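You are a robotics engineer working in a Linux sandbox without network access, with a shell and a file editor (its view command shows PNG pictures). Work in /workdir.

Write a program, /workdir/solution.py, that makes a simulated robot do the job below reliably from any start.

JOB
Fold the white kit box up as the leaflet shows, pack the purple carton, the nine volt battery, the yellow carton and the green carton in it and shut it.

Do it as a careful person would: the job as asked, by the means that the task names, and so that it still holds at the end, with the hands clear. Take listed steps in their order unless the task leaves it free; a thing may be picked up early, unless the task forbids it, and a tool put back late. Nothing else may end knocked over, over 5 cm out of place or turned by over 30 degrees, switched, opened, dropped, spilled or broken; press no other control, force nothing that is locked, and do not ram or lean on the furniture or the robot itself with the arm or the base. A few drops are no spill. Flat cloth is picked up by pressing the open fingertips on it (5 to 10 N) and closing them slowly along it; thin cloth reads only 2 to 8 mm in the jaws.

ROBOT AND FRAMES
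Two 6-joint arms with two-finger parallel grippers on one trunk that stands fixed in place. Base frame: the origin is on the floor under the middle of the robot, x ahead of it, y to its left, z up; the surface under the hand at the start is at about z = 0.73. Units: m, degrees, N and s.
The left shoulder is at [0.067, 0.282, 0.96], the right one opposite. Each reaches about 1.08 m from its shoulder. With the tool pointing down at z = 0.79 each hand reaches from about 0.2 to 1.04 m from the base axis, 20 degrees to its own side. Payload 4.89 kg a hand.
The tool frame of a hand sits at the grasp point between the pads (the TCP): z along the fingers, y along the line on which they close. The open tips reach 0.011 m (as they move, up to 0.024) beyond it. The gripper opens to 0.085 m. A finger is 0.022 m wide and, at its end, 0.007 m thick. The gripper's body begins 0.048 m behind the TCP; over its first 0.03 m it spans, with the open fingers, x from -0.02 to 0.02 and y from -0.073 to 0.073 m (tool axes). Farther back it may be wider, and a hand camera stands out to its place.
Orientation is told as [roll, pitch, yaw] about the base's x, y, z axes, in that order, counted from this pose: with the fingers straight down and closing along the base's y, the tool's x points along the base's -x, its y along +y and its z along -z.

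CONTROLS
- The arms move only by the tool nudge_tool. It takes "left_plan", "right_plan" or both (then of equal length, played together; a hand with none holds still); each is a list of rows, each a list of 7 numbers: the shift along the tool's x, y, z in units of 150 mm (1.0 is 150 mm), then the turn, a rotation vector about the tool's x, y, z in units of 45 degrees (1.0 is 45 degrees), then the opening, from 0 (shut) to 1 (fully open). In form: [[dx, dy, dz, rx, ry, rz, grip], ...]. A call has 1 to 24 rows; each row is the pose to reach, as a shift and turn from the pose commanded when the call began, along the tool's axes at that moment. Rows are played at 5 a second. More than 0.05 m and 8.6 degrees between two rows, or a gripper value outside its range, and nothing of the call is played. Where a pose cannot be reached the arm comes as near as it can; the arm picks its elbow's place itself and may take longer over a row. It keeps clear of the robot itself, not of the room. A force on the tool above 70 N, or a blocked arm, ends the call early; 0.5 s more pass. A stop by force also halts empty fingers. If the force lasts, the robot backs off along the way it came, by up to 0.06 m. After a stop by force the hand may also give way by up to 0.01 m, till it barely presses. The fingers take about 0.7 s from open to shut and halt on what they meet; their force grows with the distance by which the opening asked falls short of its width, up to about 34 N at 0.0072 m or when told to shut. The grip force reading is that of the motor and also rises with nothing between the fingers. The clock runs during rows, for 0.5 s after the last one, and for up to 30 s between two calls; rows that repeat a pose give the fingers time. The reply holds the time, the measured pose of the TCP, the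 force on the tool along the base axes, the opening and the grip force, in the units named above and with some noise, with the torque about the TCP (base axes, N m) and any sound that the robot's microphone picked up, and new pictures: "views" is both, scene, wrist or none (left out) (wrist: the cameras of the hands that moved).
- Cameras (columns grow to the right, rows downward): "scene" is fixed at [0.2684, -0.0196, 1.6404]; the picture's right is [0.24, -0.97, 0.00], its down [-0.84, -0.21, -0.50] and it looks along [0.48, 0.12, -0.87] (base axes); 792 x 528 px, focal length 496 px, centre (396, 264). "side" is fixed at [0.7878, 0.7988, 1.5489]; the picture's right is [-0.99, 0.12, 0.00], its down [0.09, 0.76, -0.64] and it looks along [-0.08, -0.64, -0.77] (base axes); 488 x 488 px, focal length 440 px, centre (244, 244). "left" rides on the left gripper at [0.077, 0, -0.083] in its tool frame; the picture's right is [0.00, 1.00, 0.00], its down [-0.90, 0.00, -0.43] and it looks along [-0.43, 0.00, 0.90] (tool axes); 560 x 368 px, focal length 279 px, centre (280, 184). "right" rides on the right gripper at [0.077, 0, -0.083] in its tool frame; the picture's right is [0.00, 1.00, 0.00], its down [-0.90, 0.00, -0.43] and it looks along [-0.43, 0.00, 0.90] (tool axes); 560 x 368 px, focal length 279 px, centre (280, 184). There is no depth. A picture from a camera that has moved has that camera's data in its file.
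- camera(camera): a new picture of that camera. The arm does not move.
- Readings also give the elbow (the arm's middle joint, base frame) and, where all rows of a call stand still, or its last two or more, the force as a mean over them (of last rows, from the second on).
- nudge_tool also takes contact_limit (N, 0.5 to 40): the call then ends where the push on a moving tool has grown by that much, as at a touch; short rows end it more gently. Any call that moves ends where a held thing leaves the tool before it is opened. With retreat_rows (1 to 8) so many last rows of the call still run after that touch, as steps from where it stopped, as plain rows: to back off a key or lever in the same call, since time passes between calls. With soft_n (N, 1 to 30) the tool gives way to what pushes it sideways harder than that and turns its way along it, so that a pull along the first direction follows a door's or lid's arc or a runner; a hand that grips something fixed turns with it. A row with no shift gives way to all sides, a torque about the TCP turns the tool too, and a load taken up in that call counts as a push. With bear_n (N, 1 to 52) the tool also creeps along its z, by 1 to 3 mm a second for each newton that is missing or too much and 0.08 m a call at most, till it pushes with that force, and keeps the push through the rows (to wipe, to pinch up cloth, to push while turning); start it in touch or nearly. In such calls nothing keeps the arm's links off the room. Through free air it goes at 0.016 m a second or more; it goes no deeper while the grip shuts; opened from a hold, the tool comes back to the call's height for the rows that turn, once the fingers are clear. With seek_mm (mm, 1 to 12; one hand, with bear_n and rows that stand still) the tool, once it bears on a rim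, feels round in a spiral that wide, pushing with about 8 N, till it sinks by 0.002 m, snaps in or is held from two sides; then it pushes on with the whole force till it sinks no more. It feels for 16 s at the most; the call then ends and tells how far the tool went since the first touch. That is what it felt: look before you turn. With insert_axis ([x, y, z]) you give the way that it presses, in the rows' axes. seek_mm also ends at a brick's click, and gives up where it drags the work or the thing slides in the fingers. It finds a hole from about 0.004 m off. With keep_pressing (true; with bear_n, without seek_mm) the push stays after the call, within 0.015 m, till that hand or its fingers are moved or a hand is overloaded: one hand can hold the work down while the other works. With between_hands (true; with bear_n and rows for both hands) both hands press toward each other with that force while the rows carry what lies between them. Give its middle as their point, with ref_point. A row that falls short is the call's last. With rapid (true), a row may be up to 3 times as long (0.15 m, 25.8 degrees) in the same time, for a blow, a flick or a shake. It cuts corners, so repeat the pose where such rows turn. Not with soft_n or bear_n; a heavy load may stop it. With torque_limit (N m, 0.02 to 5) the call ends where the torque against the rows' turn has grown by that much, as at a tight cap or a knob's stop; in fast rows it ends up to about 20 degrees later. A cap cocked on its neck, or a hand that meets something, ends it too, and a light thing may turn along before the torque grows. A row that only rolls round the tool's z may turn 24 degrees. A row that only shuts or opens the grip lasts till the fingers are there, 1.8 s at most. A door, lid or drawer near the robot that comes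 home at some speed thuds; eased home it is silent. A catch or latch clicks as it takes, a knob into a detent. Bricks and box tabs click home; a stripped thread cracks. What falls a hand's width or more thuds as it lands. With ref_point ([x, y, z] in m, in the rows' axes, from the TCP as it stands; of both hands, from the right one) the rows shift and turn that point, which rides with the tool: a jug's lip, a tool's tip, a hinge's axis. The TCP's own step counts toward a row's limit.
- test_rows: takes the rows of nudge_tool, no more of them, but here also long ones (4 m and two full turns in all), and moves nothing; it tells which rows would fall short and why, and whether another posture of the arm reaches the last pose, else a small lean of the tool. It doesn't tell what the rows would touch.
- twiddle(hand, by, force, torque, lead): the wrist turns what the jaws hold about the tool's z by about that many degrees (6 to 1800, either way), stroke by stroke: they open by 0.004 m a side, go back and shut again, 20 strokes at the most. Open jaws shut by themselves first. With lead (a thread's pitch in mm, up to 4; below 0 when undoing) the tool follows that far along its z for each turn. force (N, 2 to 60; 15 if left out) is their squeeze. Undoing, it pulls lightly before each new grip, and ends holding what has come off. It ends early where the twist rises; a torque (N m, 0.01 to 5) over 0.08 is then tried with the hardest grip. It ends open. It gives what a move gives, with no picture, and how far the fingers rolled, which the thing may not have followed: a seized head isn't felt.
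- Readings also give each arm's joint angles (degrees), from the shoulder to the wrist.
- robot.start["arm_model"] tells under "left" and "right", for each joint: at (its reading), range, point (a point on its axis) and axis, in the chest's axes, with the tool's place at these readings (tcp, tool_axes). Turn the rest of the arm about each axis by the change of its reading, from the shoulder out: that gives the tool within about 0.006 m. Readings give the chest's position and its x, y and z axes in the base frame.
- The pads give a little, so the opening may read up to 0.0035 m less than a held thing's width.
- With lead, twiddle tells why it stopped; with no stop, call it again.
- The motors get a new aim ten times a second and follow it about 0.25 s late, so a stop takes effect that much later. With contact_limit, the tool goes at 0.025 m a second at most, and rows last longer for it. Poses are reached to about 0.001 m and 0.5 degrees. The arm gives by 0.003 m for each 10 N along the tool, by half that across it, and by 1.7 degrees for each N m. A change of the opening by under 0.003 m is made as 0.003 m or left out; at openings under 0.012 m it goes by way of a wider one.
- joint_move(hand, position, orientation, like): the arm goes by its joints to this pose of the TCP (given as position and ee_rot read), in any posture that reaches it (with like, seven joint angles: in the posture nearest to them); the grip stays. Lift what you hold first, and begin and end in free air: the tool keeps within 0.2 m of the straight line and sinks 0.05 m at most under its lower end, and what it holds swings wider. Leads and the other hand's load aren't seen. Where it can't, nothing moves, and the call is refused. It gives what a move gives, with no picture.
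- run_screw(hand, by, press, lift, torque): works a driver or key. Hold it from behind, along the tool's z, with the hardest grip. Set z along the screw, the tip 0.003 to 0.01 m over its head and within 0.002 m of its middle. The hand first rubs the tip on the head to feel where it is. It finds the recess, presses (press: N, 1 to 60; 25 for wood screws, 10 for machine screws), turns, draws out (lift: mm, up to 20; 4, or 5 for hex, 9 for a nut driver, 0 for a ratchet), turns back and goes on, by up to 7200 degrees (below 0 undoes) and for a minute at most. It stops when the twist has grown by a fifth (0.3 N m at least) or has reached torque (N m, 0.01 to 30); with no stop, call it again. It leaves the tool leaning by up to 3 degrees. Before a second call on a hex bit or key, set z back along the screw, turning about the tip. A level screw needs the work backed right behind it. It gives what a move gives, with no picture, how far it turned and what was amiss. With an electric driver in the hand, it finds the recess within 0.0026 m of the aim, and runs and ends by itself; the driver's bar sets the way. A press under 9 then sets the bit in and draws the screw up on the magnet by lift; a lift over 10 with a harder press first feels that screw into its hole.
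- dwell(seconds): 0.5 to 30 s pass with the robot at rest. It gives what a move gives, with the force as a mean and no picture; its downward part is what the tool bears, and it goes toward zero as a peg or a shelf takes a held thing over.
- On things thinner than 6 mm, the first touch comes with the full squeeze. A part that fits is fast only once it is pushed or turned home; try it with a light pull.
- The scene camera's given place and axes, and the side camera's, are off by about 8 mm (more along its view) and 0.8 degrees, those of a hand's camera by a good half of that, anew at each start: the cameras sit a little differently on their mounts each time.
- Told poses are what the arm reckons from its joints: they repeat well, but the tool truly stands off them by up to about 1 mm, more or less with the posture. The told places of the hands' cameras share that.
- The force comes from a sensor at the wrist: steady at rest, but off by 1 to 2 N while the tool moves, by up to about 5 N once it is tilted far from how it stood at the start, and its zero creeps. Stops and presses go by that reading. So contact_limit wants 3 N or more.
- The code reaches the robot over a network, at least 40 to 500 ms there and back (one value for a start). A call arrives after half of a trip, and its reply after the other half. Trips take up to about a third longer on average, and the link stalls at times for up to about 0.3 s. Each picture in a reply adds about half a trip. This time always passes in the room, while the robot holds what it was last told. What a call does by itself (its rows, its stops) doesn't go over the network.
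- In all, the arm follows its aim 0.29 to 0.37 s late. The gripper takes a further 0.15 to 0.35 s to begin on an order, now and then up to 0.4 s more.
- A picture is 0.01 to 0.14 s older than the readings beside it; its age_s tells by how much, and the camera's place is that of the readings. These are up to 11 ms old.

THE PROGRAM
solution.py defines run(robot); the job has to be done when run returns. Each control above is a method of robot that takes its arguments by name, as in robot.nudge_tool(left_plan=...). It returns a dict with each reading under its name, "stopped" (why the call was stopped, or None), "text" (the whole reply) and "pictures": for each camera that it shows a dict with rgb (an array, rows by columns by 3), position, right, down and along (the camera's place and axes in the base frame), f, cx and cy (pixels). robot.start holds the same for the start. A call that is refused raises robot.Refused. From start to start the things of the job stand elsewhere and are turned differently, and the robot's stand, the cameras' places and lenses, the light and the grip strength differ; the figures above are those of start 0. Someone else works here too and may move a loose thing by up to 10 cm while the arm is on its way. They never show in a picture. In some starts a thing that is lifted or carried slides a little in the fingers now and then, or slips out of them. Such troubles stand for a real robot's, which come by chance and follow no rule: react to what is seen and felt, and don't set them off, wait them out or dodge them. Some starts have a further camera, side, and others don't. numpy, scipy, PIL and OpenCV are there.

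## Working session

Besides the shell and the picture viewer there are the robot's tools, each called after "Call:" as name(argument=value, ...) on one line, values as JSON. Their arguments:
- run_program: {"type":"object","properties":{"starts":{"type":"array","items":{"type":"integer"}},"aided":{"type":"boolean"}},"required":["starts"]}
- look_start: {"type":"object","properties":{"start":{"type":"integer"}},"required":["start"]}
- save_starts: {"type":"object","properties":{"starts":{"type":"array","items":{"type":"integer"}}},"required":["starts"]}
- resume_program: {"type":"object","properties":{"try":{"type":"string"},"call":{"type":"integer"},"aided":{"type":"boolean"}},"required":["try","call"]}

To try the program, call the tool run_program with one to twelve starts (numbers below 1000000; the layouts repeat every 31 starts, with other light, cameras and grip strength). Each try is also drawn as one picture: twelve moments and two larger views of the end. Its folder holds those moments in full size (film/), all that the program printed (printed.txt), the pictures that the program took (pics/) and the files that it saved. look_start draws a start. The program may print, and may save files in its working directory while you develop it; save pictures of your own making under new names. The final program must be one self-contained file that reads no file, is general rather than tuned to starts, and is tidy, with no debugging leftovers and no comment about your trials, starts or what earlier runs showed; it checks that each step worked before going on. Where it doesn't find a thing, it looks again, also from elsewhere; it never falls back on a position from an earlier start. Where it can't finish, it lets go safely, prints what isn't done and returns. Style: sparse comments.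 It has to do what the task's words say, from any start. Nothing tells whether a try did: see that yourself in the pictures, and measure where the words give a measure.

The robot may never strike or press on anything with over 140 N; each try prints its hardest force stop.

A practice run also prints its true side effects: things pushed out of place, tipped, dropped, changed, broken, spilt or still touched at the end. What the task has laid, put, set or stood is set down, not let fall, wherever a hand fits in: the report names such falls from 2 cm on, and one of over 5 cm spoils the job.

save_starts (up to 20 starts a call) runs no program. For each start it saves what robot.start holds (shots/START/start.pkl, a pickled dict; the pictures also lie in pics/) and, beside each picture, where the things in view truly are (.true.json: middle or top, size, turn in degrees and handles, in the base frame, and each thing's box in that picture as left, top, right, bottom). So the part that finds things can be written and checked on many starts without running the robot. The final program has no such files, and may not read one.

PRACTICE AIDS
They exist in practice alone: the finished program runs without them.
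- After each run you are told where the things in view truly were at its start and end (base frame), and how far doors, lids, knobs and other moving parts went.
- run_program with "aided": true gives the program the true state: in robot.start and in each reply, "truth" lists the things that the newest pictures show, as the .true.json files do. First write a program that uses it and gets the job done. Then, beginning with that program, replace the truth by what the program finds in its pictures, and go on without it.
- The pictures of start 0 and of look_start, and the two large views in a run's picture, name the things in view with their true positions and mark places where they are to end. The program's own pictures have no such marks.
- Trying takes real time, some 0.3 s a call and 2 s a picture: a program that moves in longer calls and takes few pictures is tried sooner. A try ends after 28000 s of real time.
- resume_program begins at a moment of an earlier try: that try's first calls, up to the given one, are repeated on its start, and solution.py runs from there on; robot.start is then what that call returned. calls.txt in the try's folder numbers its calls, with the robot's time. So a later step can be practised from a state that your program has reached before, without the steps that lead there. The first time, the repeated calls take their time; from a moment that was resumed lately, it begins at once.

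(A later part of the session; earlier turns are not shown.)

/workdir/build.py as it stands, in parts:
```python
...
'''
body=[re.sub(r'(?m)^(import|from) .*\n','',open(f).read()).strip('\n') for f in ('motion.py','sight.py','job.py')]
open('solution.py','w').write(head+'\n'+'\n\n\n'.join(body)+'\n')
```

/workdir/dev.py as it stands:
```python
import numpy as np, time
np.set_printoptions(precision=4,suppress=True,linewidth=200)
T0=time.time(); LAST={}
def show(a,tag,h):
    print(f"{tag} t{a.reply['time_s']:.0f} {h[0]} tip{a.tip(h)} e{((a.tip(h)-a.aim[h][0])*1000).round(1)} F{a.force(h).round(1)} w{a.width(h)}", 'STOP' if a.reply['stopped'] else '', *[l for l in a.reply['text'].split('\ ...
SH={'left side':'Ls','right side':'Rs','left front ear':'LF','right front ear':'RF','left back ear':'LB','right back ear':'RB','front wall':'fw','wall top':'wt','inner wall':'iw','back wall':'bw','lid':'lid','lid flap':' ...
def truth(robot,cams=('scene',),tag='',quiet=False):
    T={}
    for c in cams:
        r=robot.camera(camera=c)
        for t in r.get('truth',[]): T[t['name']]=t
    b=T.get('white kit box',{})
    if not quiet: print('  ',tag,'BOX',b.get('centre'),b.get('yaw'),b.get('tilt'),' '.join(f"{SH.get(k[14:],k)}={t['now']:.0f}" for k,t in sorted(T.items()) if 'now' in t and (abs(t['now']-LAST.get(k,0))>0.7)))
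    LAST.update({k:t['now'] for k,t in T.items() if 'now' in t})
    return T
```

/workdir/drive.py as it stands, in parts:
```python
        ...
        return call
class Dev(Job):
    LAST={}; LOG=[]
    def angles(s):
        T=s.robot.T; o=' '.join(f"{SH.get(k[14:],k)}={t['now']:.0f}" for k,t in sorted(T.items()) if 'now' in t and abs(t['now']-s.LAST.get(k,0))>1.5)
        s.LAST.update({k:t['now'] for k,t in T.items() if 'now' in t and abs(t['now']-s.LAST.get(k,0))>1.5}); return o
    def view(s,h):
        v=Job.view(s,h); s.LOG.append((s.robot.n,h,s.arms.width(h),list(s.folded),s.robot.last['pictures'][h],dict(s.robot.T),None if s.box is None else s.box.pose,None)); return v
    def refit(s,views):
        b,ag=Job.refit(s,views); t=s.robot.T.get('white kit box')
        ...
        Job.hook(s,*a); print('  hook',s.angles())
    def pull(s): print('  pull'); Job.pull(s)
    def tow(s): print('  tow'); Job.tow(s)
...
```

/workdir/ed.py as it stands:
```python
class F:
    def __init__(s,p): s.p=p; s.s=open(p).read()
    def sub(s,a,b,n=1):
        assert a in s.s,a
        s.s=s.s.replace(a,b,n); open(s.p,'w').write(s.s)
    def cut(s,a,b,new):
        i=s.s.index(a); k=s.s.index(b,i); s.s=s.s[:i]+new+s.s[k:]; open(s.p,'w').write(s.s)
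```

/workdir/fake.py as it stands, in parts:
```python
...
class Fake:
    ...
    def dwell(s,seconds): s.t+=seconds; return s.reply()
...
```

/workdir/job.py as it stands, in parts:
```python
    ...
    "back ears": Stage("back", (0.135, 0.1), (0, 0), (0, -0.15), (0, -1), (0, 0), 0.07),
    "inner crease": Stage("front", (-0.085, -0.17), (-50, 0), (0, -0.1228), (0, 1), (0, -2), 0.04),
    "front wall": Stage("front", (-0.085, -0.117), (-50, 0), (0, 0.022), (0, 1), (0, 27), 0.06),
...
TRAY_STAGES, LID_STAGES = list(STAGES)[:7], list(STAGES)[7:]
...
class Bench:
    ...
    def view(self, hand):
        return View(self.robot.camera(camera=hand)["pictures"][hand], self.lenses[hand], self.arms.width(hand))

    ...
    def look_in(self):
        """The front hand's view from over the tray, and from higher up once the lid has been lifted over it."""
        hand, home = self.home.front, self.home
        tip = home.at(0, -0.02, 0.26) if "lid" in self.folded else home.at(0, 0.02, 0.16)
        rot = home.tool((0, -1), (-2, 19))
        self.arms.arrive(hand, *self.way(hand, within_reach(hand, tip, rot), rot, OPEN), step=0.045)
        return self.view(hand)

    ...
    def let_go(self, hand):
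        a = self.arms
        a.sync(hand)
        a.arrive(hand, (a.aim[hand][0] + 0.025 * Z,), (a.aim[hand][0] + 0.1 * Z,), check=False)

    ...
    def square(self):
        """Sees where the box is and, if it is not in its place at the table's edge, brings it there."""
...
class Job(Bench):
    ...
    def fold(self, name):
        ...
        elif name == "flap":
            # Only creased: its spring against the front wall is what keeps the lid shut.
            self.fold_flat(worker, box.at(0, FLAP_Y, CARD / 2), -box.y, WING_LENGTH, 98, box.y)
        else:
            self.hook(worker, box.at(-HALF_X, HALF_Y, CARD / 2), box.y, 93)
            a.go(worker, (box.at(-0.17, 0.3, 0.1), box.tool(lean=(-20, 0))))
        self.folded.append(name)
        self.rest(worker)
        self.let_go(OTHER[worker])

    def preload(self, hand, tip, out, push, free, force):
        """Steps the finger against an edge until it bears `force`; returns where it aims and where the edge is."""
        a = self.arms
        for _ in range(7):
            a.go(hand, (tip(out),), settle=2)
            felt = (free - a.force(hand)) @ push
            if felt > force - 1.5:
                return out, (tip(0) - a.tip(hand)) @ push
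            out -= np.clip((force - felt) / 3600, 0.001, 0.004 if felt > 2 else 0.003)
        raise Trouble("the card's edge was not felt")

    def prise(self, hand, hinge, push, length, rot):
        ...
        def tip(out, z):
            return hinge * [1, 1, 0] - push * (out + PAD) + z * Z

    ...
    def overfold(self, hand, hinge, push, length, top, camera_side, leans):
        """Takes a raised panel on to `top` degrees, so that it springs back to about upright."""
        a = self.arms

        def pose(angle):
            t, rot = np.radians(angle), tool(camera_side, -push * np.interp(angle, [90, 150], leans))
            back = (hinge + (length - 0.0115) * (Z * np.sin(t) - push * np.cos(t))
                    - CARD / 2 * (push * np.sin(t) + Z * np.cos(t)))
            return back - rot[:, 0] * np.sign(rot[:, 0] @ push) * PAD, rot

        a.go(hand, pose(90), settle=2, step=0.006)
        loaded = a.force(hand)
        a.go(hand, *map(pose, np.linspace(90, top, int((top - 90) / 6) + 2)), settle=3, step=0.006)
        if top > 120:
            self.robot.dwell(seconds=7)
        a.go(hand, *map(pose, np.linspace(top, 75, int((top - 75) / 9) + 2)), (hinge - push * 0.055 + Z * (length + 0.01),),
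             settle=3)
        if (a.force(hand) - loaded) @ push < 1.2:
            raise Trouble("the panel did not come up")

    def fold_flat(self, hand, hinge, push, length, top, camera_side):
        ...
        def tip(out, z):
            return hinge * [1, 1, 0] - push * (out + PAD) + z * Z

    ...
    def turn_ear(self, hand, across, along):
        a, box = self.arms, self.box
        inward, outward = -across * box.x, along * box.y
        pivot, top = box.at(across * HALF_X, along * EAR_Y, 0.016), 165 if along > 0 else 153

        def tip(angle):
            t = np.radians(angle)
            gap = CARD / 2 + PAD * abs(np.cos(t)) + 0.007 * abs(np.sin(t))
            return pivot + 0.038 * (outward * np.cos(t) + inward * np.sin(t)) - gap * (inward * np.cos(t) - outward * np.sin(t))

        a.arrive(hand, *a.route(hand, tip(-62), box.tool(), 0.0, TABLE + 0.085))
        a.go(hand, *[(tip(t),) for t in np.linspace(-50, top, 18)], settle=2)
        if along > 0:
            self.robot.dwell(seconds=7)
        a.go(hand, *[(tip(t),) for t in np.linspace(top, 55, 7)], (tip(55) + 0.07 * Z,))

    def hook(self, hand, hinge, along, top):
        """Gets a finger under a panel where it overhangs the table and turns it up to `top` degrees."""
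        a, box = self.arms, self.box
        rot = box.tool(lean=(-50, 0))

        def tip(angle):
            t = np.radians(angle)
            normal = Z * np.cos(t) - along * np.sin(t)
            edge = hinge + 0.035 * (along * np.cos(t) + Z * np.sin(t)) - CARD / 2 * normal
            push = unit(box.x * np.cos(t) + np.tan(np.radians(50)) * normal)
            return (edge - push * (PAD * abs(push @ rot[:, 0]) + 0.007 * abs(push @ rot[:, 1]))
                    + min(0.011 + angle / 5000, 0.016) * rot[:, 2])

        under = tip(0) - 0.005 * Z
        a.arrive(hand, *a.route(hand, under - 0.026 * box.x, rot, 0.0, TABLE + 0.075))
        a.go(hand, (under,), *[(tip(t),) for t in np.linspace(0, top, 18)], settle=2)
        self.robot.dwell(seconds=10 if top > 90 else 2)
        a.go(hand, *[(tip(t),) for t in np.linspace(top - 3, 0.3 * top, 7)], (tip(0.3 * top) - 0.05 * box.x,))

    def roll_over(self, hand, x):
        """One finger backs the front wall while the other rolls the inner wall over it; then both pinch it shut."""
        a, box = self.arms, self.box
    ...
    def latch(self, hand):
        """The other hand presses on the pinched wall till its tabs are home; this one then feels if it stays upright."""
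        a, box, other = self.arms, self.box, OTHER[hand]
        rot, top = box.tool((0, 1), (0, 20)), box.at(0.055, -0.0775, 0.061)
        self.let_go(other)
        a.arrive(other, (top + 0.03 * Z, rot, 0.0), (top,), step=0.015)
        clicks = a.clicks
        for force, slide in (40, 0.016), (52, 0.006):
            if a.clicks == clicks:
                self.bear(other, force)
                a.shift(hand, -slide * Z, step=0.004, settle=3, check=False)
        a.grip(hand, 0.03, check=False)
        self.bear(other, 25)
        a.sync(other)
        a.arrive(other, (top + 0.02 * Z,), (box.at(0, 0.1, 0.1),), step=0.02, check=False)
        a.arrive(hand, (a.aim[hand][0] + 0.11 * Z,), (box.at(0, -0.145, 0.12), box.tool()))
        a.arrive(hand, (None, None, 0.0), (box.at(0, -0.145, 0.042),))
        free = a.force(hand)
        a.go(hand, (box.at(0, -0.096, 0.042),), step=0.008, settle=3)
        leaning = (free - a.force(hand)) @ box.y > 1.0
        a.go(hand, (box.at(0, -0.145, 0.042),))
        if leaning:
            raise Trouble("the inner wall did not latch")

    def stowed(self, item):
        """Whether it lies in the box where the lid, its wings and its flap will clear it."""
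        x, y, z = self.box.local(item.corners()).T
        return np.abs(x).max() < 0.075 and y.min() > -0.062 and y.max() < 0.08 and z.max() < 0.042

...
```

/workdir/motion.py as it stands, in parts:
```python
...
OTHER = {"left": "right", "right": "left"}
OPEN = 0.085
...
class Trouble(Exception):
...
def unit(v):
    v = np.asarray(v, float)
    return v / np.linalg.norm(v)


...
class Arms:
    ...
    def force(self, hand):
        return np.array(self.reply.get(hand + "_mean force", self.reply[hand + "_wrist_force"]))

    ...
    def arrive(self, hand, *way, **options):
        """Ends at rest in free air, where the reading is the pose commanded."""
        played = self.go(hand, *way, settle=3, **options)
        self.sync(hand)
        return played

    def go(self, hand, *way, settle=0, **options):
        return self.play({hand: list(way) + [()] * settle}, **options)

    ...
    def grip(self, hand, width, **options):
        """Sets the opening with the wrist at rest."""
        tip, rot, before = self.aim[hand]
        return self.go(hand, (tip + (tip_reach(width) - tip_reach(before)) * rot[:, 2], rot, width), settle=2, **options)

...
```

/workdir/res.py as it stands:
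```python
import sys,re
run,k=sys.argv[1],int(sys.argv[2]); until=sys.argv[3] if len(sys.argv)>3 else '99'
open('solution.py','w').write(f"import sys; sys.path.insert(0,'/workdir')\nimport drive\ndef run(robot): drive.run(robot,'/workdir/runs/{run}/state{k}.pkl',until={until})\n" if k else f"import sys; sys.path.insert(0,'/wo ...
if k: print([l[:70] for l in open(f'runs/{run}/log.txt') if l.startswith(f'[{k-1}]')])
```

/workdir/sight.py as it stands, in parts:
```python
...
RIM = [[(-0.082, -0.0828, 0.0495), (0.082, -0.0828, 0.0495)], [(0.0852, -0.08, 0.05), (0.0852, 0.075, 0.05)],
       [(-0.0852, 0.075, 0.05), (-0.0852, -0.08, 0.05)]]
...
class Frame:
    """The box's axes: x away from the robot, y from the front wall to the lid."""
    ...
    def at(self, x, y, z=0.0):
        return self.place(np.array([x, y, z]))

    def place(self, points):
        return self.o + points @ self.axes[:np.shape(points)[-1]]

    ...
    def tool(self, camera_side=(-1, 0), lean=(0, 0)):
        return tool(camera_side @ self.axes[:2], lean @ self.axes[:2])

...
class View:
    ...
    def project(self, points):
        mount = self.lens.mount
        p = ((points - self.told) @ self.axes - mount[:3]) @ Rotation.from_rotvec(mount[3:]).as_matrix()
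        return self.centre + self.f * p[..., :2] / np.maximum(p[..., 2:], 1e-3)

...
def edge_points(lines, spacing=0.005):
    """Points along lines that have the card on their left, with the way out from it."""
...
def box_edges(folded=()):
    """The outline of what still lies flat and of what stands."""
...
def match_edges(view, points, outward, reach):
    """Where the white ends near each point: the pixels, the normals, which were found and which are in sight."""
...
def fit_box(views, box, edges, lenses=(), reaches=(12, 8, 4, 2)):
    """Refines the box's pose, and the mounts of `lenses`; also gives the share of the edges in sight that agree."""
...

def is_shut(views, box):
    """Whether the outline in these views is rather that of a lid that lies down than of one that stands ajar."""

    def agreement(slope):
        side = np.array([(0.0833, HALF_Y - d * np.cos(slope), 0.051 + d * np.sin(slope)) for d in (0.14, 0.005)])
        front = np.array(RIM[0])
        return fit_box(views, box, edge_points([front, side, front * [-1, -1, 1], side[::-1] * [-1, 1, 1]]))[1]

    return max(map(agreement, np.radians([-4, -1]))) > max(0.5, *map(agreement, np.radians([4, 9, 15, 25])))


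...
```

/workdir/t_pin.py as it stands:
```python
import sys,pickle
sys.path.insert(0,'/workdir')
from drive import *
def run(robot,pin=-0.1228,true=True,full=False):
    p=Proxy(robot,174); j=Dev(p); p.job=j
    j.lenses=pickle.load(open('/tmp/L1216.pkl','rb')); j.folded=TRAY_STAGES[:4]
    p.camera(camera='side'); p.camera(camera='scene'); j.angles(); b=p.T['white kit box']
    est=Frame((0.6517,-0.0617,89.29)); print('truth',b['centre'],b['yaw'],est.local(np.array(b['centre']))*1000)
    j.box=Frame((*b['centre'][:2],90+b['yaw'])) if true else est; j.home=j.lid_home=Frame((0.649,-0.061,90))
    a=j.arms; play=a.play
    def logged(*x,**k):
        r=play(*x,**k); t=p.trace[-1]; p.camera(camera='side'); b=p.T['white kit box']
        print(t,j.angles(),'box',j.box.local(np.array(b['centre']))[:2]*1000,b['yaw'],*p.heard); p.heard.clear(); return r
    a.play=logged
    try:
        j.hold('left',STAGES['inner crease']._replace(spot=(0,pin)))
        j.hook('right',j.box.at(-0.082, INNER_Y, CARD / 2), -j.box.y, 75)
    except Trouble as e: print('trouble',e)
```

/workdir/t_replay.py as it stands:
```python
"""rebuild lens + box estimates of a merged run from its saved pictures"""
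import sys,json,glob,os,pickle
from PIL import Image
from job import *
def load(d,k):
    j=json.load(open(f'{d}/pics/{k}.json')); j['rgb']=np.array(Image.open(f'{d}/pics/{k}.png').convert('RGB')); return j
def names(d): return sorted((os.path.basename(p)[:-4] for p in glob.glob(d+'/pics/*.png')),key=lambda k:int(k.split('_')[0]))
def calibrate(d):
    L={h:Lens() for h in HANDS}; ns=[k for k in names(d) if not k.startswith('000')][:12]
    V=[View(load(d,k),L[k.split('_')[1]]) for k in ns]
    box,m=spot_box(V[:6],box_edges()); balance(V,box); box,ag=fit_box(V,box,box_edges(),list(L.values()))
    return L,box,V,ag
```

Call:
resume_program(try="062_start1216", call=174, aided=true)

```text
start 1216: the program ran to its end; ended at 456 s after 15 calls; force stops 0; side effects: kit box front is still touched; kit box roll is still touched; picture: runs/066_start1216/film.png
truly, at the start (base frame, m): white kit box middle [0.802, -0.063, 0.731], turned 8.0 degrees; purple carton middle [0.93, 0.307, 0.738], turned 40.0 degrees; white kit box inside top [0.802, -0.061, 0.733], turned 8.0 degrees; nine volt battery middle [0.668, 0.257, 0.739], turned 115.0 degrees; yellow carton middle [0.671, -0.292, 0.74], turned 119.0 degrees; green carton middle [0.87, -0.329, 0.739], turned 150.0 degrees; white kit box left front ear middle [0.708, -0.185, 0.731], turned to -0.0 degrees (shut 90.0, open 0.0); white kit box left side middle [0.693, -0.078, 0.731], turned to 0.0 degrees (shut 90.0, open 0.0); white kit box inner wall middle [0.825, -0.221, 0.731], turned to 0.0 degrees (shut 90.0, open 0.0); white kit box wall top middle [0.821, -0.195, 0.731], turned to -0.0 degrees (shut 90.0, open 0.0); white kit box front wall middle [0.817, -0.168, 0.731],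 turned to -0.0 degrees (shut 90.0, open 0.0); white kit box left lid wing middle [0.673, 0.13, 0.731], turned to 0.0 degrees (shut 90.0, open 0.0); white kit box left back ear middle [0.678, 0.026, 0.731], turned to 0.0 degrees (shut 90.0, open 0.0); white kit box lid flap middle [0.76, 0.236, 0.731], turned to 0.0 degrees (shut 90.0, open 0.0); white kit box lid middle [0.773, 0.141, 0.731], turned to 0.0 degrees (shut 90.0, open 0.0); white kit box back wall middle [0.788, 0.042, 0.731], turned to -0.0 degrees (shut 90.0, open 0.0)
truly, at the end (base frame, m): white kit box middle [0.655, -0.065, 0.732], turned -1.0 degrees; purple carton middle [0.93, 0.307, 0.738], turned 40.0 degrees; white kit box inside top [0.655, -0.064, 0.733], turned -1.0 degrees; nine volt battery middle [0.69, 0.339, 0.739], turned 120.0 degrees; yellow carton middle [0.727, -0.32, 0.74], turned 120.0 degrees; green carton middle [0.87, -0.329, 0.739], turned 150.0 degrees; white kit box wall top middle [0.654, -0.198, 0.731], turned to 0.1 degrees (shut 90.0, open 0.0); white kit box inner wall middle [0.654, -0.219, 0.748], turned to 43.0 degrees (shut 90.0, open 0.0); white kit box front wall middle [0.654, -0.171, 0.732], turned to -0.1 degrees (shut 90.0, open 0.0); white kit box left front ear middle [0.596, -0.147, 0.757], turned to 81.1 degrees (shut 90.0, open 0.0); white kit box right front ear middle [0.713, -0.148, 0.757], turned to 83.0 degrees (shut 90.0, open 0.0); white kit box left side middle [0.568, -0.064, 0.756], turned to 87.5 degrees (shut 90.0, open 0.0); white kit box right side middle [0.743, -0.066, 0.756], turned to 87.8 degrees (shut 90.0, open 0.0); white kit box left back ear middle [0.595, 0.01, 0.757], turned to 97.3 degrees (shut 90.0, open 0.0); white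 kit box right back ear middle [0.716, 0.01, 0.757], turned to 95.7 degrees (shut 90.0, open 0.0); white kit box back wall middle [0.656, 0.041, 0.732], turned to 0.0 degrees (shut 90.0, open 0.0)
truly, parts that move: white kit box left front ear turns from 90 (shut) to 0 (open) degrees: -0 at the start, -0 to 81.1 on the way, 81.1 at the end; white kit box left side turns from 90 (shut) to 0 (open) degrees: 0 at the start, 0 to 87.5 on the way, 87.5 at the end; white kit box inner wall turns from 90 (shut) to 0 (open) degrees: 0 at the start, 0 to 78.4 on the way, 43 at the end; white kit box wall top turns from 90 (shut) to 0 (open) degrees: -0 at the start, -0 to 3 on the way, 0.1 at the end; white kit box front wall turns from 90 (shut) to 0 (open) degrees: -0 at the start, -0.8 to -0 on the way, -0.1 at the end; white kit box left lid wing turns from 90 (shut) to 0 (open) degrees: 0 at the start, 0 to 0 on the way, -0 at the end; white kit box left back ear turns from 90 (shut) to 0 (open) degrees: 0 at the start, 0 to 97.3 on the way, 97.3 at the end; white kit box lid flap turns from 90 (shut) to 0 (open) degrees: 0 at the start, 0 to 0 on the way, 0 at the end
truth [0.652, -0.063, 0.732] -1.0 [ 0.3 -1.3  2. ]
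    177 nudge t430.7 l[  -1.6 -128.3   45.4] F[-0.4 -0.3  0.4] w40 r[ -70.4 -214.5  209.3] F[ 1.  -0.1 -0.5] w85 LB=97 RB=96 box [0. 0.] -1.0
    179 nudge t434.7 l[  -0.4 -129.3   26.3] F[0.1 0.2 0.9] w40 r[ -70.4 -214.5  209.3] F[ 0.6 -0.1 -0.5] w85  box [0. 0.] -1.0
    181 nudge t438.4 l[   0.8 -128.8   25.2] F[-5.2  6.3 36.6] w43 r[ -71.1 -214.2  209.9] F[ 0.7 -0.3 -0.4] w85  box [0. 0.] -1.0
    183 nudge t443.9 l[   0.9 -128.9   25.2] F[-5.1  6.3 36.8] w43 r[-124.9 -171.6   -5.2] F[-0.9  1.3 -2.3] w0  box [0. 0.] -1.0
    185 nudge t449.4 l[   2.5 -127.5   25.1] F[-1.3 10.1 35.4] w44 r[ -92.3 -157.8   36.2] F[-9.1 -3.6 -6.7] w0 iw=78 wt=3 box [ 3.  -1.9] 0.0
    188 nudge t455.4 l[   2.3 -127.7   25. ] F[-1.7  9.5 35.8] w44 r[-145.6 -172.8    9.8] F[-0.6  1.2 -1.6] w0 iw=43 wt=0 box [ 3.  -1.9] -1.0
  hook
```

```bash
cd /workdir && cat > solution.py <<'E'
import sys; sys.path.insert(0,'/workdir')
import t_pin
def run(robot): t_pin.run(robot,pin=-0.1305)
E
```

```text
(no output)
```

Call:
resume_program(try="062_start1216", call=174, aided=true)

```text
start 1216: the program ran to its end; ended at 456 s after 15 calls; force stops 0; side effects: kit box front is still touched; kit box roll is still touched; picture: runs/067_start1216/film.png
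truly, at the start (base frame, m): white kit box middle [0.802, -0.063, 0.731], turned 8.0 degrees; purple carton middle [0.93, 0.307, 0.738], turned 40.0 degrees; white kit box inside top [0.802, -0.061, 0.733], turned 8.0 degrees; nine volt battery middle [0.668, 0.257, 0.739], turned 115.0 degrees; yellow carton middle [0.671, -0.292, 0.74], turned 119.0 degrees; green carton middle [0.87, -0.329, 0.739], turned 150.0 degrees; white kit box left front ear middle [0.708, -0.185, 0.731], turned to -0.0 degrees (shut 90.0, open 0.0); white kit box left side middle [0.693, -0.078, 0.731], turned to 0.0 degrees (shut 90.0, open 0.0); white kit box inner wall middle [0.825, -0.221, 0.731], turned to 0.0 degrees (shut 90.0, open 0.0); white kit box wall top middle [0.821, -0.195, 0.731], turned to -0.0 degrees (shut 90.0, open 0.0); white kit box front wall middle [0.817, -0.168, 0.731], turned to -0.0 degrees (shut 90.0, open 0.0); white kit box left lid wing middle [0.673, 0.13, 0.731], turned to 0.0 degrees (shut 90.0, open 0.0); white kit box left back ear middle [0.678, 0.026, 0.731], turned to 0.0 degrees (shut 90.0, open 0.0); white kit box lid flap middle [0.76, 0.236, 0.731], turned to 0.0 degrees (shut 90.0, open 0.0); white kit box lid middle [0.773, 0.141, 0.731], turned to 0.0 degrees (shut 90.0, open 0.0); white kit box back wall middle [0.788, 0.042, 0.731], turned to -0.0 degrees (shut 90.0, open 0.0)
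truly, at the end (base frame, m): white kit box middle [0.658, -0.068, 0.732], turned -1.0 degrees; purple carton middle [0.93, 0.307, 0.738], turned 40.0 degrees; white kit box inside top [0.658, -0.066, 0.733], turned -1.0 degrees; nine volt battery middle [0.69, 0.339, 0.739], turned 120.0 degrees; yellow carton middle [0.727, -0.32, 0.74], turned 120.0 degrees; green carton middle [0.87, -0.329, 0.739], turned 150.0 degrees; white kit box wall top middle [0.657, -0.201, 0.731], turned to 0.1 degrees (shut 90.0, open 0.0); white kit box front wall middle [0.657, -0.173, 0.732], turned to -0.1 degrees (shut 90.0, open 0.0); white kit box inner wall middle [0.656, -0.223, 0.746], turned to 37.4 degrees (shut 90.0, open 0.0); white kit box left front ear middle [0.599, -0.15, 0.757], turned to 81.1 degrees (shut 90.0, open 0.0); white kit box right front ear middle [0.716, -0.15, 0.757], turned to 82.9 degrees (shut 90.0, open 0.0); white kit box left side middle [0.571, -0.067, 0.756], turned to 87.5 degrees (shut 90.0, open 0.0); white kit box right side middle [0.746, -0.069, 0.756], turned to 87.8 degrees (shut 90.0, open 0.0); white kit box left back ear middle [0.599, 0.008, 0.757], turned to 97.3 degrees (shut 90.0, open 0.0); white kit box right back ear middle [0.72, 0.007, 0.756], turned to 95.6 degrees (shut 90.0, open 0.0); white kit box back wall middle [0.66, 0.038, 0.732], turned to 0.0 degrees (shut 90.0, open 0.0)
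truly, parts that move: white kit box left front ear turns from 90 (shut) to 0 (open) degrees: -0 at the start, -0 to 81.1 on the way, 81.1 at the end; white kit box left side turns from 90 (shut) to 0 (open) degrees: 0 at the start, 0 to 87.5 on the way, 87.5 at the end; white kit box inner wall turns from 90 (shut) to 0 (open) degrees: 0 at the start, 0 to 69.1 on the way, 37.4 at the end; white kit box wall top turns from 90 (shut) to 0 (open) degrees: -0 at the start, -0 to 3.7 on the way, 0.1 at the end; white kit box front wall turns from 90 (shut) to 0 (open) degrees: -0 at the start, -0.8 to -0 on the way, -0.1 at the end; white kit box left lid wing turns from 90 (shut) to 0 (open) degrees: 0 at the start, 0 to 0 on the way, -0 at the end; white kit box left back ear turns from 90 (shut) to 0 (open) degrees: 0 at the start, 0 to 97.3 on the way, 97.3 at the end; white kit box lid flap turns from 90 (shut) to 0 (open) degrees: 0 at the start, 0 to 0 on the way, 0 at the end
truth [0.652, -0.063, 0.732] -1.0 [ 0.3 -1.3  2. ]
    177 nudge t430.9 l[  -1.3 -131.8   46.1] F[ 0.3 -0.8  0.1] w40 r[ -70.4 -214.5  209.3] F[ 0.6 -0.2 -0.9] w85 LB=97 RB=96 box [0. 0.] -1.0
    179 nudge t434.8 l[  -0.8 -131.4   26.5] F[-0.8 -0.2  1.4] w40 r[ -70.4 -214.5  209.3] F[ 0.8 -0.5 -0.9] w85  box [0. 0.] -1.0
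    181 nudge t438.5 l[   0.6 -131.4   25.1] F[-5.5  5.6 35.5] w43 r[ -70.9 -214.2  209.9] F[ 0.9 -0.5 -0.5] w85  box [0. 0.] -1.0
    183 nudge t443.1 l[   0.7 -131.4   25.1] F[-5.3  5.4 35.6] w43 r[-125.5 -171.    -5.1] F[-1.1  0.9 -1.8] w0  box [0. 0.] -1.0
    185 nudge t448.7 l[   2.9 -129.9   24.9] F[-0.7 10.9 35.9] w44 r[ -93.2 -158.2   35.3] F[-10.7  -2.7  -9. ] w0 iw=68 wt=4 box [ 6.1 -3.9] -1.0
    188 nudge t455.5 l[   2.8 -130.2   24.6] F[-0.4  8.5 35.4] w44 r[-145.5 -173.1    9.9] F[-0.2  1.3 -2. ] w0 iw=37 wt=0 box [ 6.1 -4.9] -1.0
  hook
```

```bash
cd /workdir && python - <<'E'
from ed import F
f=F('sight.py')
f.sub('''def is_shut(views, box):''','''def is_latched(view, box):
    """Whether the front wall's top is where only its tabs can keep it."""
    points, outward = edge_points([np.array(RIM[0])])
    return match_edges(view, box.place(points), outward @ box.axes, 4)[2].mean() > 0.4


def is_shut(views, box):''')
f=F('job.py')
f.sub('(0, -0.1228), (0, 1)','(0, -0.127), (0, 1)')
f.cut('''        a.arrive(hand, (a.aim[hand][0] + 0.11 * Z,), (box.at(0, -0.145, 0.12), box.tool()))''','''
    def stowed(''','''        a.grip(hand, OPEN, check=False)
        a.arrive(hand, (a.aim[hand][0] + 0.1 * Z,))
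''')
f.sub('''"""The other hand presses on the pinched wall till its tabs are home; this one then feels if it stays upright."""''','''"""The other hand presses on the pinched wall till its tabs click home."""''')
f.sub('''        self.let_go(OTHER[worker])

''','''        self.let_go(OTHER[worker])
        if name == "inner wall":
            box = self.square()
            if not is_latched(self.look_in(), box):
                self.folded.pop()
                raise Trouble("the inner wall did not latch")

    def expect_spring(self, hand, loaded, push, least=1.2):
        """A panel that has been bent pushed back, and that force is gone now that the hand has left it."""
        if (self.arms.force(hand) - loaded) @ push < least:
            raise Trouble("the panel was not felt to bend")

''')
f.sub('''        if (a.force(hand) - loaded) @ push < 1.2:
            raise Trouble("the panel did not come up")
''','''        self.expect_spring(hand, loaded, push)
''')
f.sub('''np.linspace(-50, top, 18)], settle=2)
        if along > 0:
            self.robot.dwell(seconds=7)
        a.go(hand, *[(tip(t),) for t in np.linspace(top, 55, 7)], (tip(55) + 0.07 * Z,))
''','''np.linspace(-50, top, 18)], settle=4)
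        loaded = a.force(hand)
        if along > 0:
            self.robot.dwell(seconds=7)
        a.go(hand, *[(tip(t),) for t in np.linspace(top, 55, 7)], (tip(55) + 0.07 * Z,), settle=4)
        self.expect_spring(hand, loaded, -inward, 0.5)
''')
f.sub('''np.linspace(0, top, 18)], settle=2)
        self.robot.dwell(seconds=10 if top > 90 else 2)
        a.go(hand, *[(tip(t),) for t in np.linspace(top - 3, 0.3 * top, 7)], (tip(0.3 * top) - 0.05 * box.x,))
''','''np.linspace(0, top, 18)], settle=2)
        loaded = a.force(hand)
        self.robot.dwell(seconds=10 if top > 90 else 2)
        a.go(hand, *[(tip(t),) for t in np.linspace(top - 3, 0.3 * top, 7)], (tip(0.3 * top) - 0.05 * box.x,), settle=3)
        self.expect_spring(hand, loaded, unit(Z - 2 * along))
''')
f=F('drive.py')
f.sub('''    def pull(s)''','''    def expect_spring(s,h,loaded,push,least=1.2):
        print(f"  spring {(s.arms.force(h)-loaded)@push:.1f} /{least}",s.arms.force(h)-loaded); Job.expect_spring(s,h,loaded,push,-9)
    def pull(s)''')
E
cat > t_latch.py <<'E'
import glob,pickle,sys
from t_replay import *
def frac(view,box):
    points,outward=edge_points([np.array(RIM[0])])
    px,n,found,seen=match_edges(view,box.place(points),outward@box.axes,4)
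    off=np.sum((px-view.project(box.place(points)))*n,axis=1)
    return f"{found.mean():.2f} seen{seen.mean():.2f} off{np.median(off[found]) if found.any() else 9:.1f}"
for p in sorted(glob.glob('runs/05[4589]*/views.pkl')):
    L,LOG=pickle.load(open(p,'rb'))
    k=[i for i,e in enumerate(LOG) if e[3] and e[3][-1]=='inner wall']
    if len(k)<3: continue
    vs=[View(LOG[i][4],L[LOG[i][1]],LOG[i][2]) for i in k[:3]]
    box,ag=fit_box(vs,Frame(LOG[k[0]][6]),box_edges(LOG[k[0]][3]))
    print(p[5:20],round(ag,2),frac(vs[2],box))
d='runs/062_start1216'; L=pickle.load(open('/tmp/L1216.pkl','rb'))
vs=[View(load(d,k),L[k[4:]]) for k in('293_left','294_right','296_right')]
box,ag=fit_box(vs,Frame((0.649,-0.061,90)),box_edges(TRAY_STAGES)); print('1216',ag,frac(vs[2],box))
E
python t_latch.py
```

```text
054_start11/vie 0.88 0.97 seen1.00 off0.4
054_start20/vie 0.87 0.00 seen0.00 off9.0
054_start21/vie 0.86 0.97 seen1.00 off0.3
054_start26/vie 0.89 0.97 seen1.00 off0.5
054_start38/vie 0.93 0.88 seen1.00 off0.5
054_start43/vie 0.83 0.97 seen1.00 off0.4
054_start50/vie 0.96 0.97 seen1.00 off0.2
055_start129/vi 0.94 1.00 seen1.00 off0.2
055_start161/vi 0.93 0.82 seen1.00 off0.5
055_start194/vi 0.94 0.88 seen1.00 off0.5
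055_start226/vi 0.96 0.97 seen1.00 off0.4
055_start258/vi 0.83 0.88 seen1.00 off0.6
055_start292/vi 0.97 0.97 seen1.00 off0.3
055_start32/vie 0.96 0.91 seen1.00 off0.3
055_start64/vie 0.93 0.97 seen1.00 off0.3
055_start97/vie 0.96 0.94 seen1.00 off0.3
058_start0/view 0.94 0.00 seen0.00 off9.0
059_start325/vi 0.91 0.94 seen1.00 off0.2
059_start357/vi 0.85 0.82 seen1.00 off0.7
059_start389/vi 0.81 0.91 seen1.00 off0.7
059_start421/vi 0.95 0.82 seen1.00 off0.2
059_start456/vi 0.87 0.82 seen1.00 off0.6
059_start488/vi 0.81 0.82 seen1.00 off0.4
059_start520/vi 0.89 0.97 seen1.00 off0.4
059_start552/vi 0.91 0.97 seen1.00 off0.5
059_start585/vi 0.93 0.82 seen1.00 off-0.3
059_start617/vi 0.95 0.85 seen1.00 off0.6
059_start64/vie 0.88 0.94 seen1.00 off0.4
059_start649/vi 0.93 0.88 seen1.00 off0.4
1216 0.772189349112426 0.00 seen1.00 off9.0
```

```bash
cd /workdir && python - <<'E'
from ed import F
f=F('drive.py')
f.sub("class Dev(Job):","""def _latched(view,box):
    points,outward=edge_points([np.array(RIM[0])]); m=match_edges(view,box.place(points),outward@box.axes,4)
    print(f"  latched {m[2].mean():.2f} seen {m[3].mean():.2f}"); return sight.is_latched(view,box)
job.is_latched=_latched
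class Dev(Job):""")
E
python res.py x 0 14
```

```text
(no output)
```

Call:
run_program(starts=[1216,31,51,34], aided=true)

```text
start 1216: the program ran to its end; ended at 892 s after 344 calls; force stops 0; side effects: none; picture: runs/068_start1216/film.png
truly, at the start (base frame, m): white kit box middle [0.802, -0.063, 0.731], turned 8.0 degrees; purple carton middle [0.93, 0.307, 0.738], turned 40.0 degrees; white kit box inside top [0.802, -0.061, 0.733], turned 8.0 degrees; nine volt battery middle [0.668, 0.257, 0.739], turned 115.0 degrees; yellow carton middle [0.671, -0.292, 0.74], turned 119.0 degrees; green carton middle [0.87, -0.329, 0.739], turned 150.0 degrees; white kit box left front ear middle [0.708, -0.185, 0.731], turned to -0.0 degrees (shut 90.0, open 0.0); white kit box left side middle [0.693, -0.078, 0.731], turned to 0.0 degrees (shut 90.0, open 0.0); white kit box inner wall middle [0.825, -0.221, 0.731], turned to 0.0 degrees (shut 90.0, open 0.0); white kit box wall top middle [0.821, -0.195, 0.731], turned to -0.0 degrees (shut 90.0, open 0.0); white kit box front wall middle [0.817, -0.168, 0.731], turned to -0.0 degrees (shut 90.0, open 0.0); white kit box left lid wing middle [0.673, 0.13, 0.731], turned to 0.0 degrees (shut 90.0, open 0.0); white kit box left back ear middle [0.678, 0.026, 0.731], turned to 0.0 degrees (shut 90.0, open 0.0); white kit box lid flap middle [0.76, 0.236, 0.731], turned to 0.0 degrees (shut 90.0, open 0.0); white kit box lid middle [0.773, 0.141, 0.731], turned to 0.0 degrees (shut 90.0, open 0.0); white kit box back wall middle [0.788, 0.042, 0.731], turned to -0.0 degrees (shut 90.0, open 0.0)
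truly, at the end (base frame, m): white kit box middle [0.653, -0.06, 0.731], turned 0.0 degrees; purple carton middle [0.93, 0.307, 0.738], turned 40.0 degrees; white kit box inside top [0.653, -0.058, 0.733], turned 0.0 degrees; nine volt battery middle [0.691, 0.337, 0.739], turned 120.0 degrees; yellow carton middle [0.728, -0.319, 0.74], turned 120.0 degrees; green carton middle [0.87, -0.329, 0.739], turned 150.0 degrees; white kit box wall top middle [0.653, -0.139, 0.779], turned to 93.2 degrees (shut 90.0, open 0.0); white kit box inner wall middle [0.653, -0.135, 0.755], turned to 86.0 degrees (shut 90.0, open 0.0); white kit box front wall middle [0.653, -0.142, 0.756], turned to 89.4 degrees (shut 90.0, open 0.0); white kit box left side middle [0.567, -0.059, 0.756], turned to 89.8 degrees (shut 90.0, open 0.0); white kit box right side middle [0.74, -0.061, 0.756], turned to 89.7 degrees (shut 90.0, open 0.0); white kit box left front ear middle [0.595, -0.138, 0.756], turned to 89.6 degrees (shut 90.0, open 0.0); white kit box right front ear middle [0.71, -0.139, 0.756], turned to 89.6 degrees (shut 90.0, open 0.0); white kit box left back ear middle [0.594, 0.015, 0.756], turned to 97.2 degrees (shut 90.0, open 0.0); white kit box right back ear middle [0.714, 0.015, 0.756], turned to 96.1 degrees (shut 90.0, open 0.0); white kit box back wall middle [0.654, 0.039, 0.748], turned to 42.1 degrees (shut 90.0, open 0.0)
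truly, parts that move: white kit box left front ear turns from 90 (shut) to 0 (open) degrees: -0 at the start, -70.4 to 152.5 on the way, 89.6 at the end; white kit box left side turns from 90 (shut) to 0 (open) degrees: 0 at the start, 0 to 158.3 on the way, 89.8 at the end; white kit box inner wall turns from 90 (shut) to 0 (open) degrees: 0 at the start, 0 to 127.5 on the way, 86 at the end; white kit box wall top turns from 90 (shut) to 0 (open) degrees: -0 at the start, -0.1 to 95.2 on the way, 93.2 at the end; white kit box front wall turns from 90 (shut) to 0 (open) degrees: -0 at the start, -1.1 to 90.6 on the way, 89.4 at the end; white kit box left lid wing turns from 90 (shut) to 0 (open) degrees: 0 at the start, 0 to 160.9 on the way, 95.9 at the end; white kit box left back ear turns from 90 (shut) to 0 (open) degrees: 0 at the start, -70.4 to 163.3 on the way, 97.2 at the end; white kit box lid flap turns from 90 (shut) to 0 (open) degrees: 0 at the start, 0 to 96.6 on the way, 51 at the end
ended at step 13 True

start 31: the program ran to its end; ended at 718 s after 380 calls; force stops 0; side effects: none; picture: runs/068_start31/film.png
truly, at the start (base frame, m): white kit box middle [0.7, 0.089, 0.731], turned -20.0 degrees; purple carton middle [1.065, 0.3, 0.738], turned -26.0 degrees; white kit box inside top [0.7, 0.09, 0.733], turned -20.0 degrees; nine volt battery middle [0.978, 0.432, 0.739], turned 94.0 degrees; yellow carton middle [0.737, -0.233, 0.74], turned -55.0 degrees; green carton middle [0.497, -0.038, 0.739], turned 97.0 degrees; white kit box inner wall middle [0.645, -0.062, 0.731], turned to -0.0 degrees (shut 90.0, open 0.0); white kit box wall top middle [0.654, -0.036, 0.731], turned to -0.0 degrees (shut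 90.0, open 0.0); white kit box left front ear middle [0.559, 0.025, 0.731], turned to -0.0 degrees (shut 90.0, open 0.0); white kit box front wall middle [0.664, -0.011, 0.731], turned to -0.0 degrees (shut 90.0, open 0.0); white kit box left lid wing middle [0.677, 0.32, 0.731], turned to 0.0 degrees (shut 90.0, open 0.0); white kit box left back ear middle [0.632, 0.225, 0.731], turned to 0.0 degrees (shut 90.0, open 0.0); white kit box right front ear middle [0.767, -0.05, 0.731], turned to -0.0 degrees (shut 90.0, open 0.0); white kit box left side middle [0.596, 0.127, 0.731], turned to 0.0 degrees (shut 90.0, open 0.0); white kit box lid middle [0.77, 0.283, 0.731], turned to -0.0 degrees (shut 90.0, open 0.0); white kit box lid flap middle [0.803, 0.373, 0.731], turned to 0.0 degrees (shut 90.0, open 0.0)
truly, at the end (base frame, m): white kit box middle [0.682, 0.184, 0.732], turned -45.0 degrees; purple carton middle [1.065, 0.3, 0.738], turned -26.0 degrees; white kit box inside top [0.683, 0.185, 0.733], turned -45.0 degrees; nine volt battery middle [0.978, 0.432, 0.739], turned 94.0 degrees; yellow carton middle [0.737, -0.233, 0.74], turned -55.0 degrees; green carton middle [0.617, -0.163, 0.739], turned 100.0 degrees; white kit box wall top middle [0.627, 0.128, 0.779], turned to 93.5 degrees (shut 90.0, open 0.0); white kit box inner wall middle [0.629, 0.131, 0.755], turned to 85.7 degrees (shut 90.0, open 0.0); white kit box front wall middle [0.624, 0.126, 0.756], turned to 89.4 degrees (shut 90.0, open 0.0); white kit box left front ear middle [0.586, 0.168, 0.756], turned to 89.6 degrees (shut 90.0, open 0.0); white kit box right front ear middle [0.667, 0.088, 0.756], turned to 89.6 degrees (shut 90.0, open 0.0); white kit box left side middle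 [0.621, 0.245, 0.756], turned to 89.8 degrees (shut 90.0, open 0.0); white kit box right side middle [0.743, 0.123, 0.756], turned to 89.8 degrees (shut 90.0, open 0.0); white kit box left back ear middle [0.692, 0.279, 0.756], turned to 97.3 degrees (shut 90.0, open 0.0); white kit box right back ear middle [0.777, 0.195, 0.756], turned to 96.2 degrees (shut 90.0, open 0.0); white kit box lid flap middle [0.895, 0.398, 0.732], turned to 0.0 degrees (shut 90.0, open 0.0)
truly, parts that move: white kit box inner wall turns from 90 (shut) to 0 (open) degrees: -0 at the start, -0 to 123.7 on the way, 85.7 at the end; white kit box wall top turns from 90 (shut) to 0 (open) degrees: -0 at the start, -0 to 95.1 on the way, 93.5 at the end; white kit box left front ear turns from 90 (shut) to 0 (open) degrees: -0 at the start, -68.1 to 152.3 on the way, 89.6 at the end; white kit box front wall turns from 90 (shut) to 0 (open) degrees: -0 at the start, -0.9 to 90.7 on the way, 89.4 at the end; white kit box left lid wing turns from 90 (shut) to 0 (open) degrees: 0 at the start, -0.6 to 0 on the way, -0.5 at the end; white kit box left back ear turns from 90 (shut) to 0 (open) degrees: 0 at the start, -68.1 to 163.7 on the way, 97.3 at the end; white kit box right front ear turns from 90 (shut) to 0 (open) degrees: -0 at the start, -69.7 to 151.8 on the way, 89.6 at the end; white kit box left side turns from 90 (shut) to 0 (open) degrees: 0 at the start, 0 to 157.5 on the way, 89.8 at the end
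ended at step 8 False

start 51: the program ran to its end; ended at 919 s after 380 calls; force stops 0; side effects: none; picture: runs/068_start51/film.png
truly, at the start (base frame, m): white kit box middle [0.858, 0.061, 0.731], turned 142.0 degrees; purple carton middle [0.775, 0.343, 0.738], turned -167.0 degrees; white kit box inside top [0.857, 0.06, 0.733], turned 142.0 degrees; nine volt battery middle [0.889, 0.403, 0.739], turned -66.0 degrees; yellow carton middle [0.794, -0.268, 0.74], turned 132.0 degrees; green carton middle [0.905, -0.279, 0.739], turned 68.0 degrees; white kit box lid flap middle [0.672, -0.177, 0.731], turned to 0.0 degrees (shut 90.0, open 0.0); white kit box lid middle [0.731, -0.101, 0.731], turned to -0.0 degrees (shut 90.0, open 0.0); white kit box right lid wing middle [0.65, -0.042, 0.731], turned to 0.0 degrees (shut 90.0, open 0.0); white kit box left lid wing middle [0.809, -0.165, 0.731], turned to 0.0 degrees (shut 90.0, open 0.0); white kit box back wall middle [0.793, -0.022, 0.731], turned to -0.0 degrees (shut 90.0, open 0.0); white kit box right back ear middle [0.706, 0.047, 0.731], turned to 0.0 degrees (shut 90.0, open 0.0); white kit box right side middle [0.771, 0.13, 0.731], turned to 0.0 degrees (shut 90.0, open 0.0); white kit box left back ear middle [0.881, -0.089, 0.731], turned to 0.0 degrees (shut 90.0, open 0.0); white kit box right front ear middle [0.837, 0.214, 0.731], turned to -0.0 degrees (shut 90.0, open 0.0)
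truly, at the end (base frame, m): white kit box middle [0.756, 0.137, 0.731], turned -178.0 degrees; purple carton middle [0.775, 0.384, 0.738], turned -169.0 degrees; white kit box inside top [0.756, 0.135, 0.733], turned -178.0 degrees; nine volt battery middle [0.889, 0.403, 0.739], turned -66.0 degrees; yellow carton middle [0.943, 0.309, 0.74], turned 130.0 degrees; green carton middle [0.905, -0.279, 0.739], turned 68.0 degrees; white kit box wall top middle [0.752, 0.216, 0.779], turned to 93.2 degrees (shut 90.0, open 0.0); white kit box inner wall middle [0.753, 0.212, 0.755], turned to 86.0 degrees (shut 90.0, open 0.0); white kit box front wall middle [0.752, 0.219, 0.756], turned to 89.4 degrees (shut 90.0, open 0.0); white kit box right side middle [0.669, 0.133, 0.756], turned to 90.0 degrees (shut 90.0, open 0.0); white kit box left side middle [0.842, 0.141, 0.756], turned to 89.8 degrees (shut 90.0, open 0.0); white kit box right front ear middle [0.695, 0.213, 0.756], turned to 89.6 degrees (shut 90.0, open 0.0); white kit box left front ear middle [0.81, 0.218, 0.756], turned to 89.6 degrees (shut 90.0, open 0.0); white kit box right back ear middle [0.699, 0.06, 0.755], turned to 96.8 degrees (shut 90.0, open 0.0); white kit box left back ear middle [0.819, 0.065, 0.756], turned to 97.1 degrees (shut 90.0, open 0.0); white kit box back wall middle [0.76, 0.037, 0.747], turned to 41.2 degrees (shut 90.0, open 0.0)
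truly, parts that move: white kit box lid flap turns from 90 (shut) to 0 (open) degrees: 0 at the start, 0 to 94.7 on the way, 49.8 at the end; white kit box lid turns from 90 (shut) to 0 (open) degrees: -0 at the start, -0 to 0.1 on the way, 0 at the end; white kit box right lid wing turns from 90 (shut) to 0 (open) degrees: 0 at the start, -0.6 to 160.4 on the way, 95.5 at the end; white kit box left lid wing turns from 90 (shut) to 0 (open) degrees: 0 at the start, 0 to 164.5 on the way, 97.9 at the end; white kit box back wall turns from 90 (shut) to 0 (open) degrees: -0 at the start, -1.9 to 89.4 on the way, 41.2 at the end; white kit box right back ear turns from 90 (shut) to 0 (open) degrees: 0 at the start, -70.3 to 163.1 on the way, 96.8 at the end; white kit box right side turns from 90 (shut) to 0 (open) degrees: 0 at the start, -0.1 to 158.2 on the way, 90 at the end; white kit box left back ear turns from 90 (shut) to 0 (open) degrees: 0 at the start, -71.8 to 163.5 on the way, 97.1 at the end
ended at step 13 True

start 34: the program ran to its end; ended at 772 s after 303 calls; force stops 0; side effects: none; picture: runs/068_start34/film.png
truly, at the start (base frame, m): white kit box middle [0.826, 0.022, 0.731], turned 141.0 degrees; purple carton middle [0.813, 0.401, 0.738], turned -69.0 degrees; white kit box inside top [0.825, 0.021, 0.733], turned 141.0 degrees; nine volt battery middle [0.74, 0.323, 0.739], turned 7.0 degrees; yellow carton middle [0.656, -0.321, 0.74], turned -145.0 degrees; green carton middle [0.833, -0.289, 0.739], turned -161.0 degrees; white kit box lid flap middle [0.635, -0.211, 0.731], turned to 0.0 degrees (shut 90.0, open 0.0); white kit box lid middle [0.696, -0.137, 0.731], turned to 0.0 degrees (shut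 90.0, open 0.0); white kit box right lid wing middle [0.616, -0.076, 0.731], turned to 0.0 degrees (shut 90.0, open 0.0); white kit box left lid wing middle [0.772, -0.203, 0.731], turned to 0.0 degrees (shut 90.0, open 0.0); white kit box right front ear middle [0.809, 0.176, 0.731], turned to -0.0 degrees (shut 90.0, open 0.0); white kit box right side middle [0.741, 0.093, 0.731], turned to 0.0 degrees (shut 90.0, open 0.0); white kit box back wall middle [0.76, -0.059, 0.731], turned to -0.0 degrees (shut 90.0, open 0.0); white kit box right back ear middle [0.674, 0.011, 0.731], turned to 0.0 degrees (shut 90.0, open 0.0); white kit box left back ear middle [0.845, -0.129, 0.731], turned to 0.0 degrees (shut 90.0, open 0.0); white kit box front wall middle [0.893, 0.104, 0.731], turned to -0.0 degrees (shut 90.0, open 0.0)
truly, at the end (base frame, m): white kit box middle [0.657, 0.078, 0.731], turned -178.0 degrees; purple carton middle [0.813, 0.401, 0.738], turned -69.0 degrees; white kit box inside top [0.657, 0.076, 0.733], turned -178.0 degrees; nine volt battery middle [0.74, 0.323, 0.739], turned 7.0 degrees; yellow carton middle [0.656, -0.321, 0.74], turned -145.0 degrees; green carton middle [0.833, -0.289, 0.739], turned -161.0 degrees; white kit box wall top middle [0.655, 0.157, 0.779], turned to 93.2 degrees (shut 90.0, open 0.0); white kit box inner wall middle [0.655, 0.153, 0.755], turned to 85.9 degrees (shut 90.0, open 0.0); white kit box front wall middle [0.654, 0.16, 0.756], turned to 89.4 degrees (shut 90.0, open 0.0); white kit box right side middle [0.571, 0.075, 0.756], turned to 90.0 degrees (shut 90.0, open 0.0); white kit box left side middle [0.744, 0.081, 0.756], turned to 89.8 degrees (shut 90.0, open 0.0); white kit box right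 front ear middle [0.597, 0.155, 0.756], turned to 89.6 degrees (shut 90.0, open 0.0); white kit box left front ear middle [0.712, 0.158, 0.756], turned to 89.6 degrees (shut 90.0, open 0.0); white kit box right back ear middle [0.6, 0.001, 0.755], turned to 97.5 degrees (shut 90.0, open 0.0); white kit box left back ear middle [0.719, 0.005, 0.756], turned to 96.3 degrees (shut 90.0, open 0.0); white kit box back wall middle [0.661, -0.022, 0.747], turned to 41.3 degrees (shut 90.0, open 0.0)
truly, parts that move: white kit box lid flap turns from 90 (shut) to 0 (open) degrees: 0 at the start, 0 to 95.5 on the way, 50.1 at the end; white kit box lid turns from 90 (shut) to 0 (open) degrees: 0 at the start, -0.1 to 0.2 on the way, 0 at the end; white kit box right lid wing turns from 90 (shut) to 0 (open) degrees: 0 at the start, 0 to 160.6 on the way, 95.7 at the end; white kit box left lid wing turns from 90 (shut) to 0 (open) degrees: 0 at the start, 0 to 167 on the way, 99.5 at the end; white kit box right front ear turns from 90 (shut) to 0 (open) degrees: -0 at the start, -67.7 to 152.7 on the way, 89.6 at the end; white kit box right side turns from 90 (shut) to 0 (open) degrees: 0 at the start, 0 to 157.4 on the way, 90 at the end; white kit box back wall turns from 90 (shut) to 0 (open) degrees: -0 at the start, -1.9 to 89.4 on the way, 41.3 at the end; white kit box right back ear turns from 90 (shut) to 0 (open) degrees: 0 at the start, -67.6 to 164.2 on the way, 97.5 at the end
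ended at step 13 True
```

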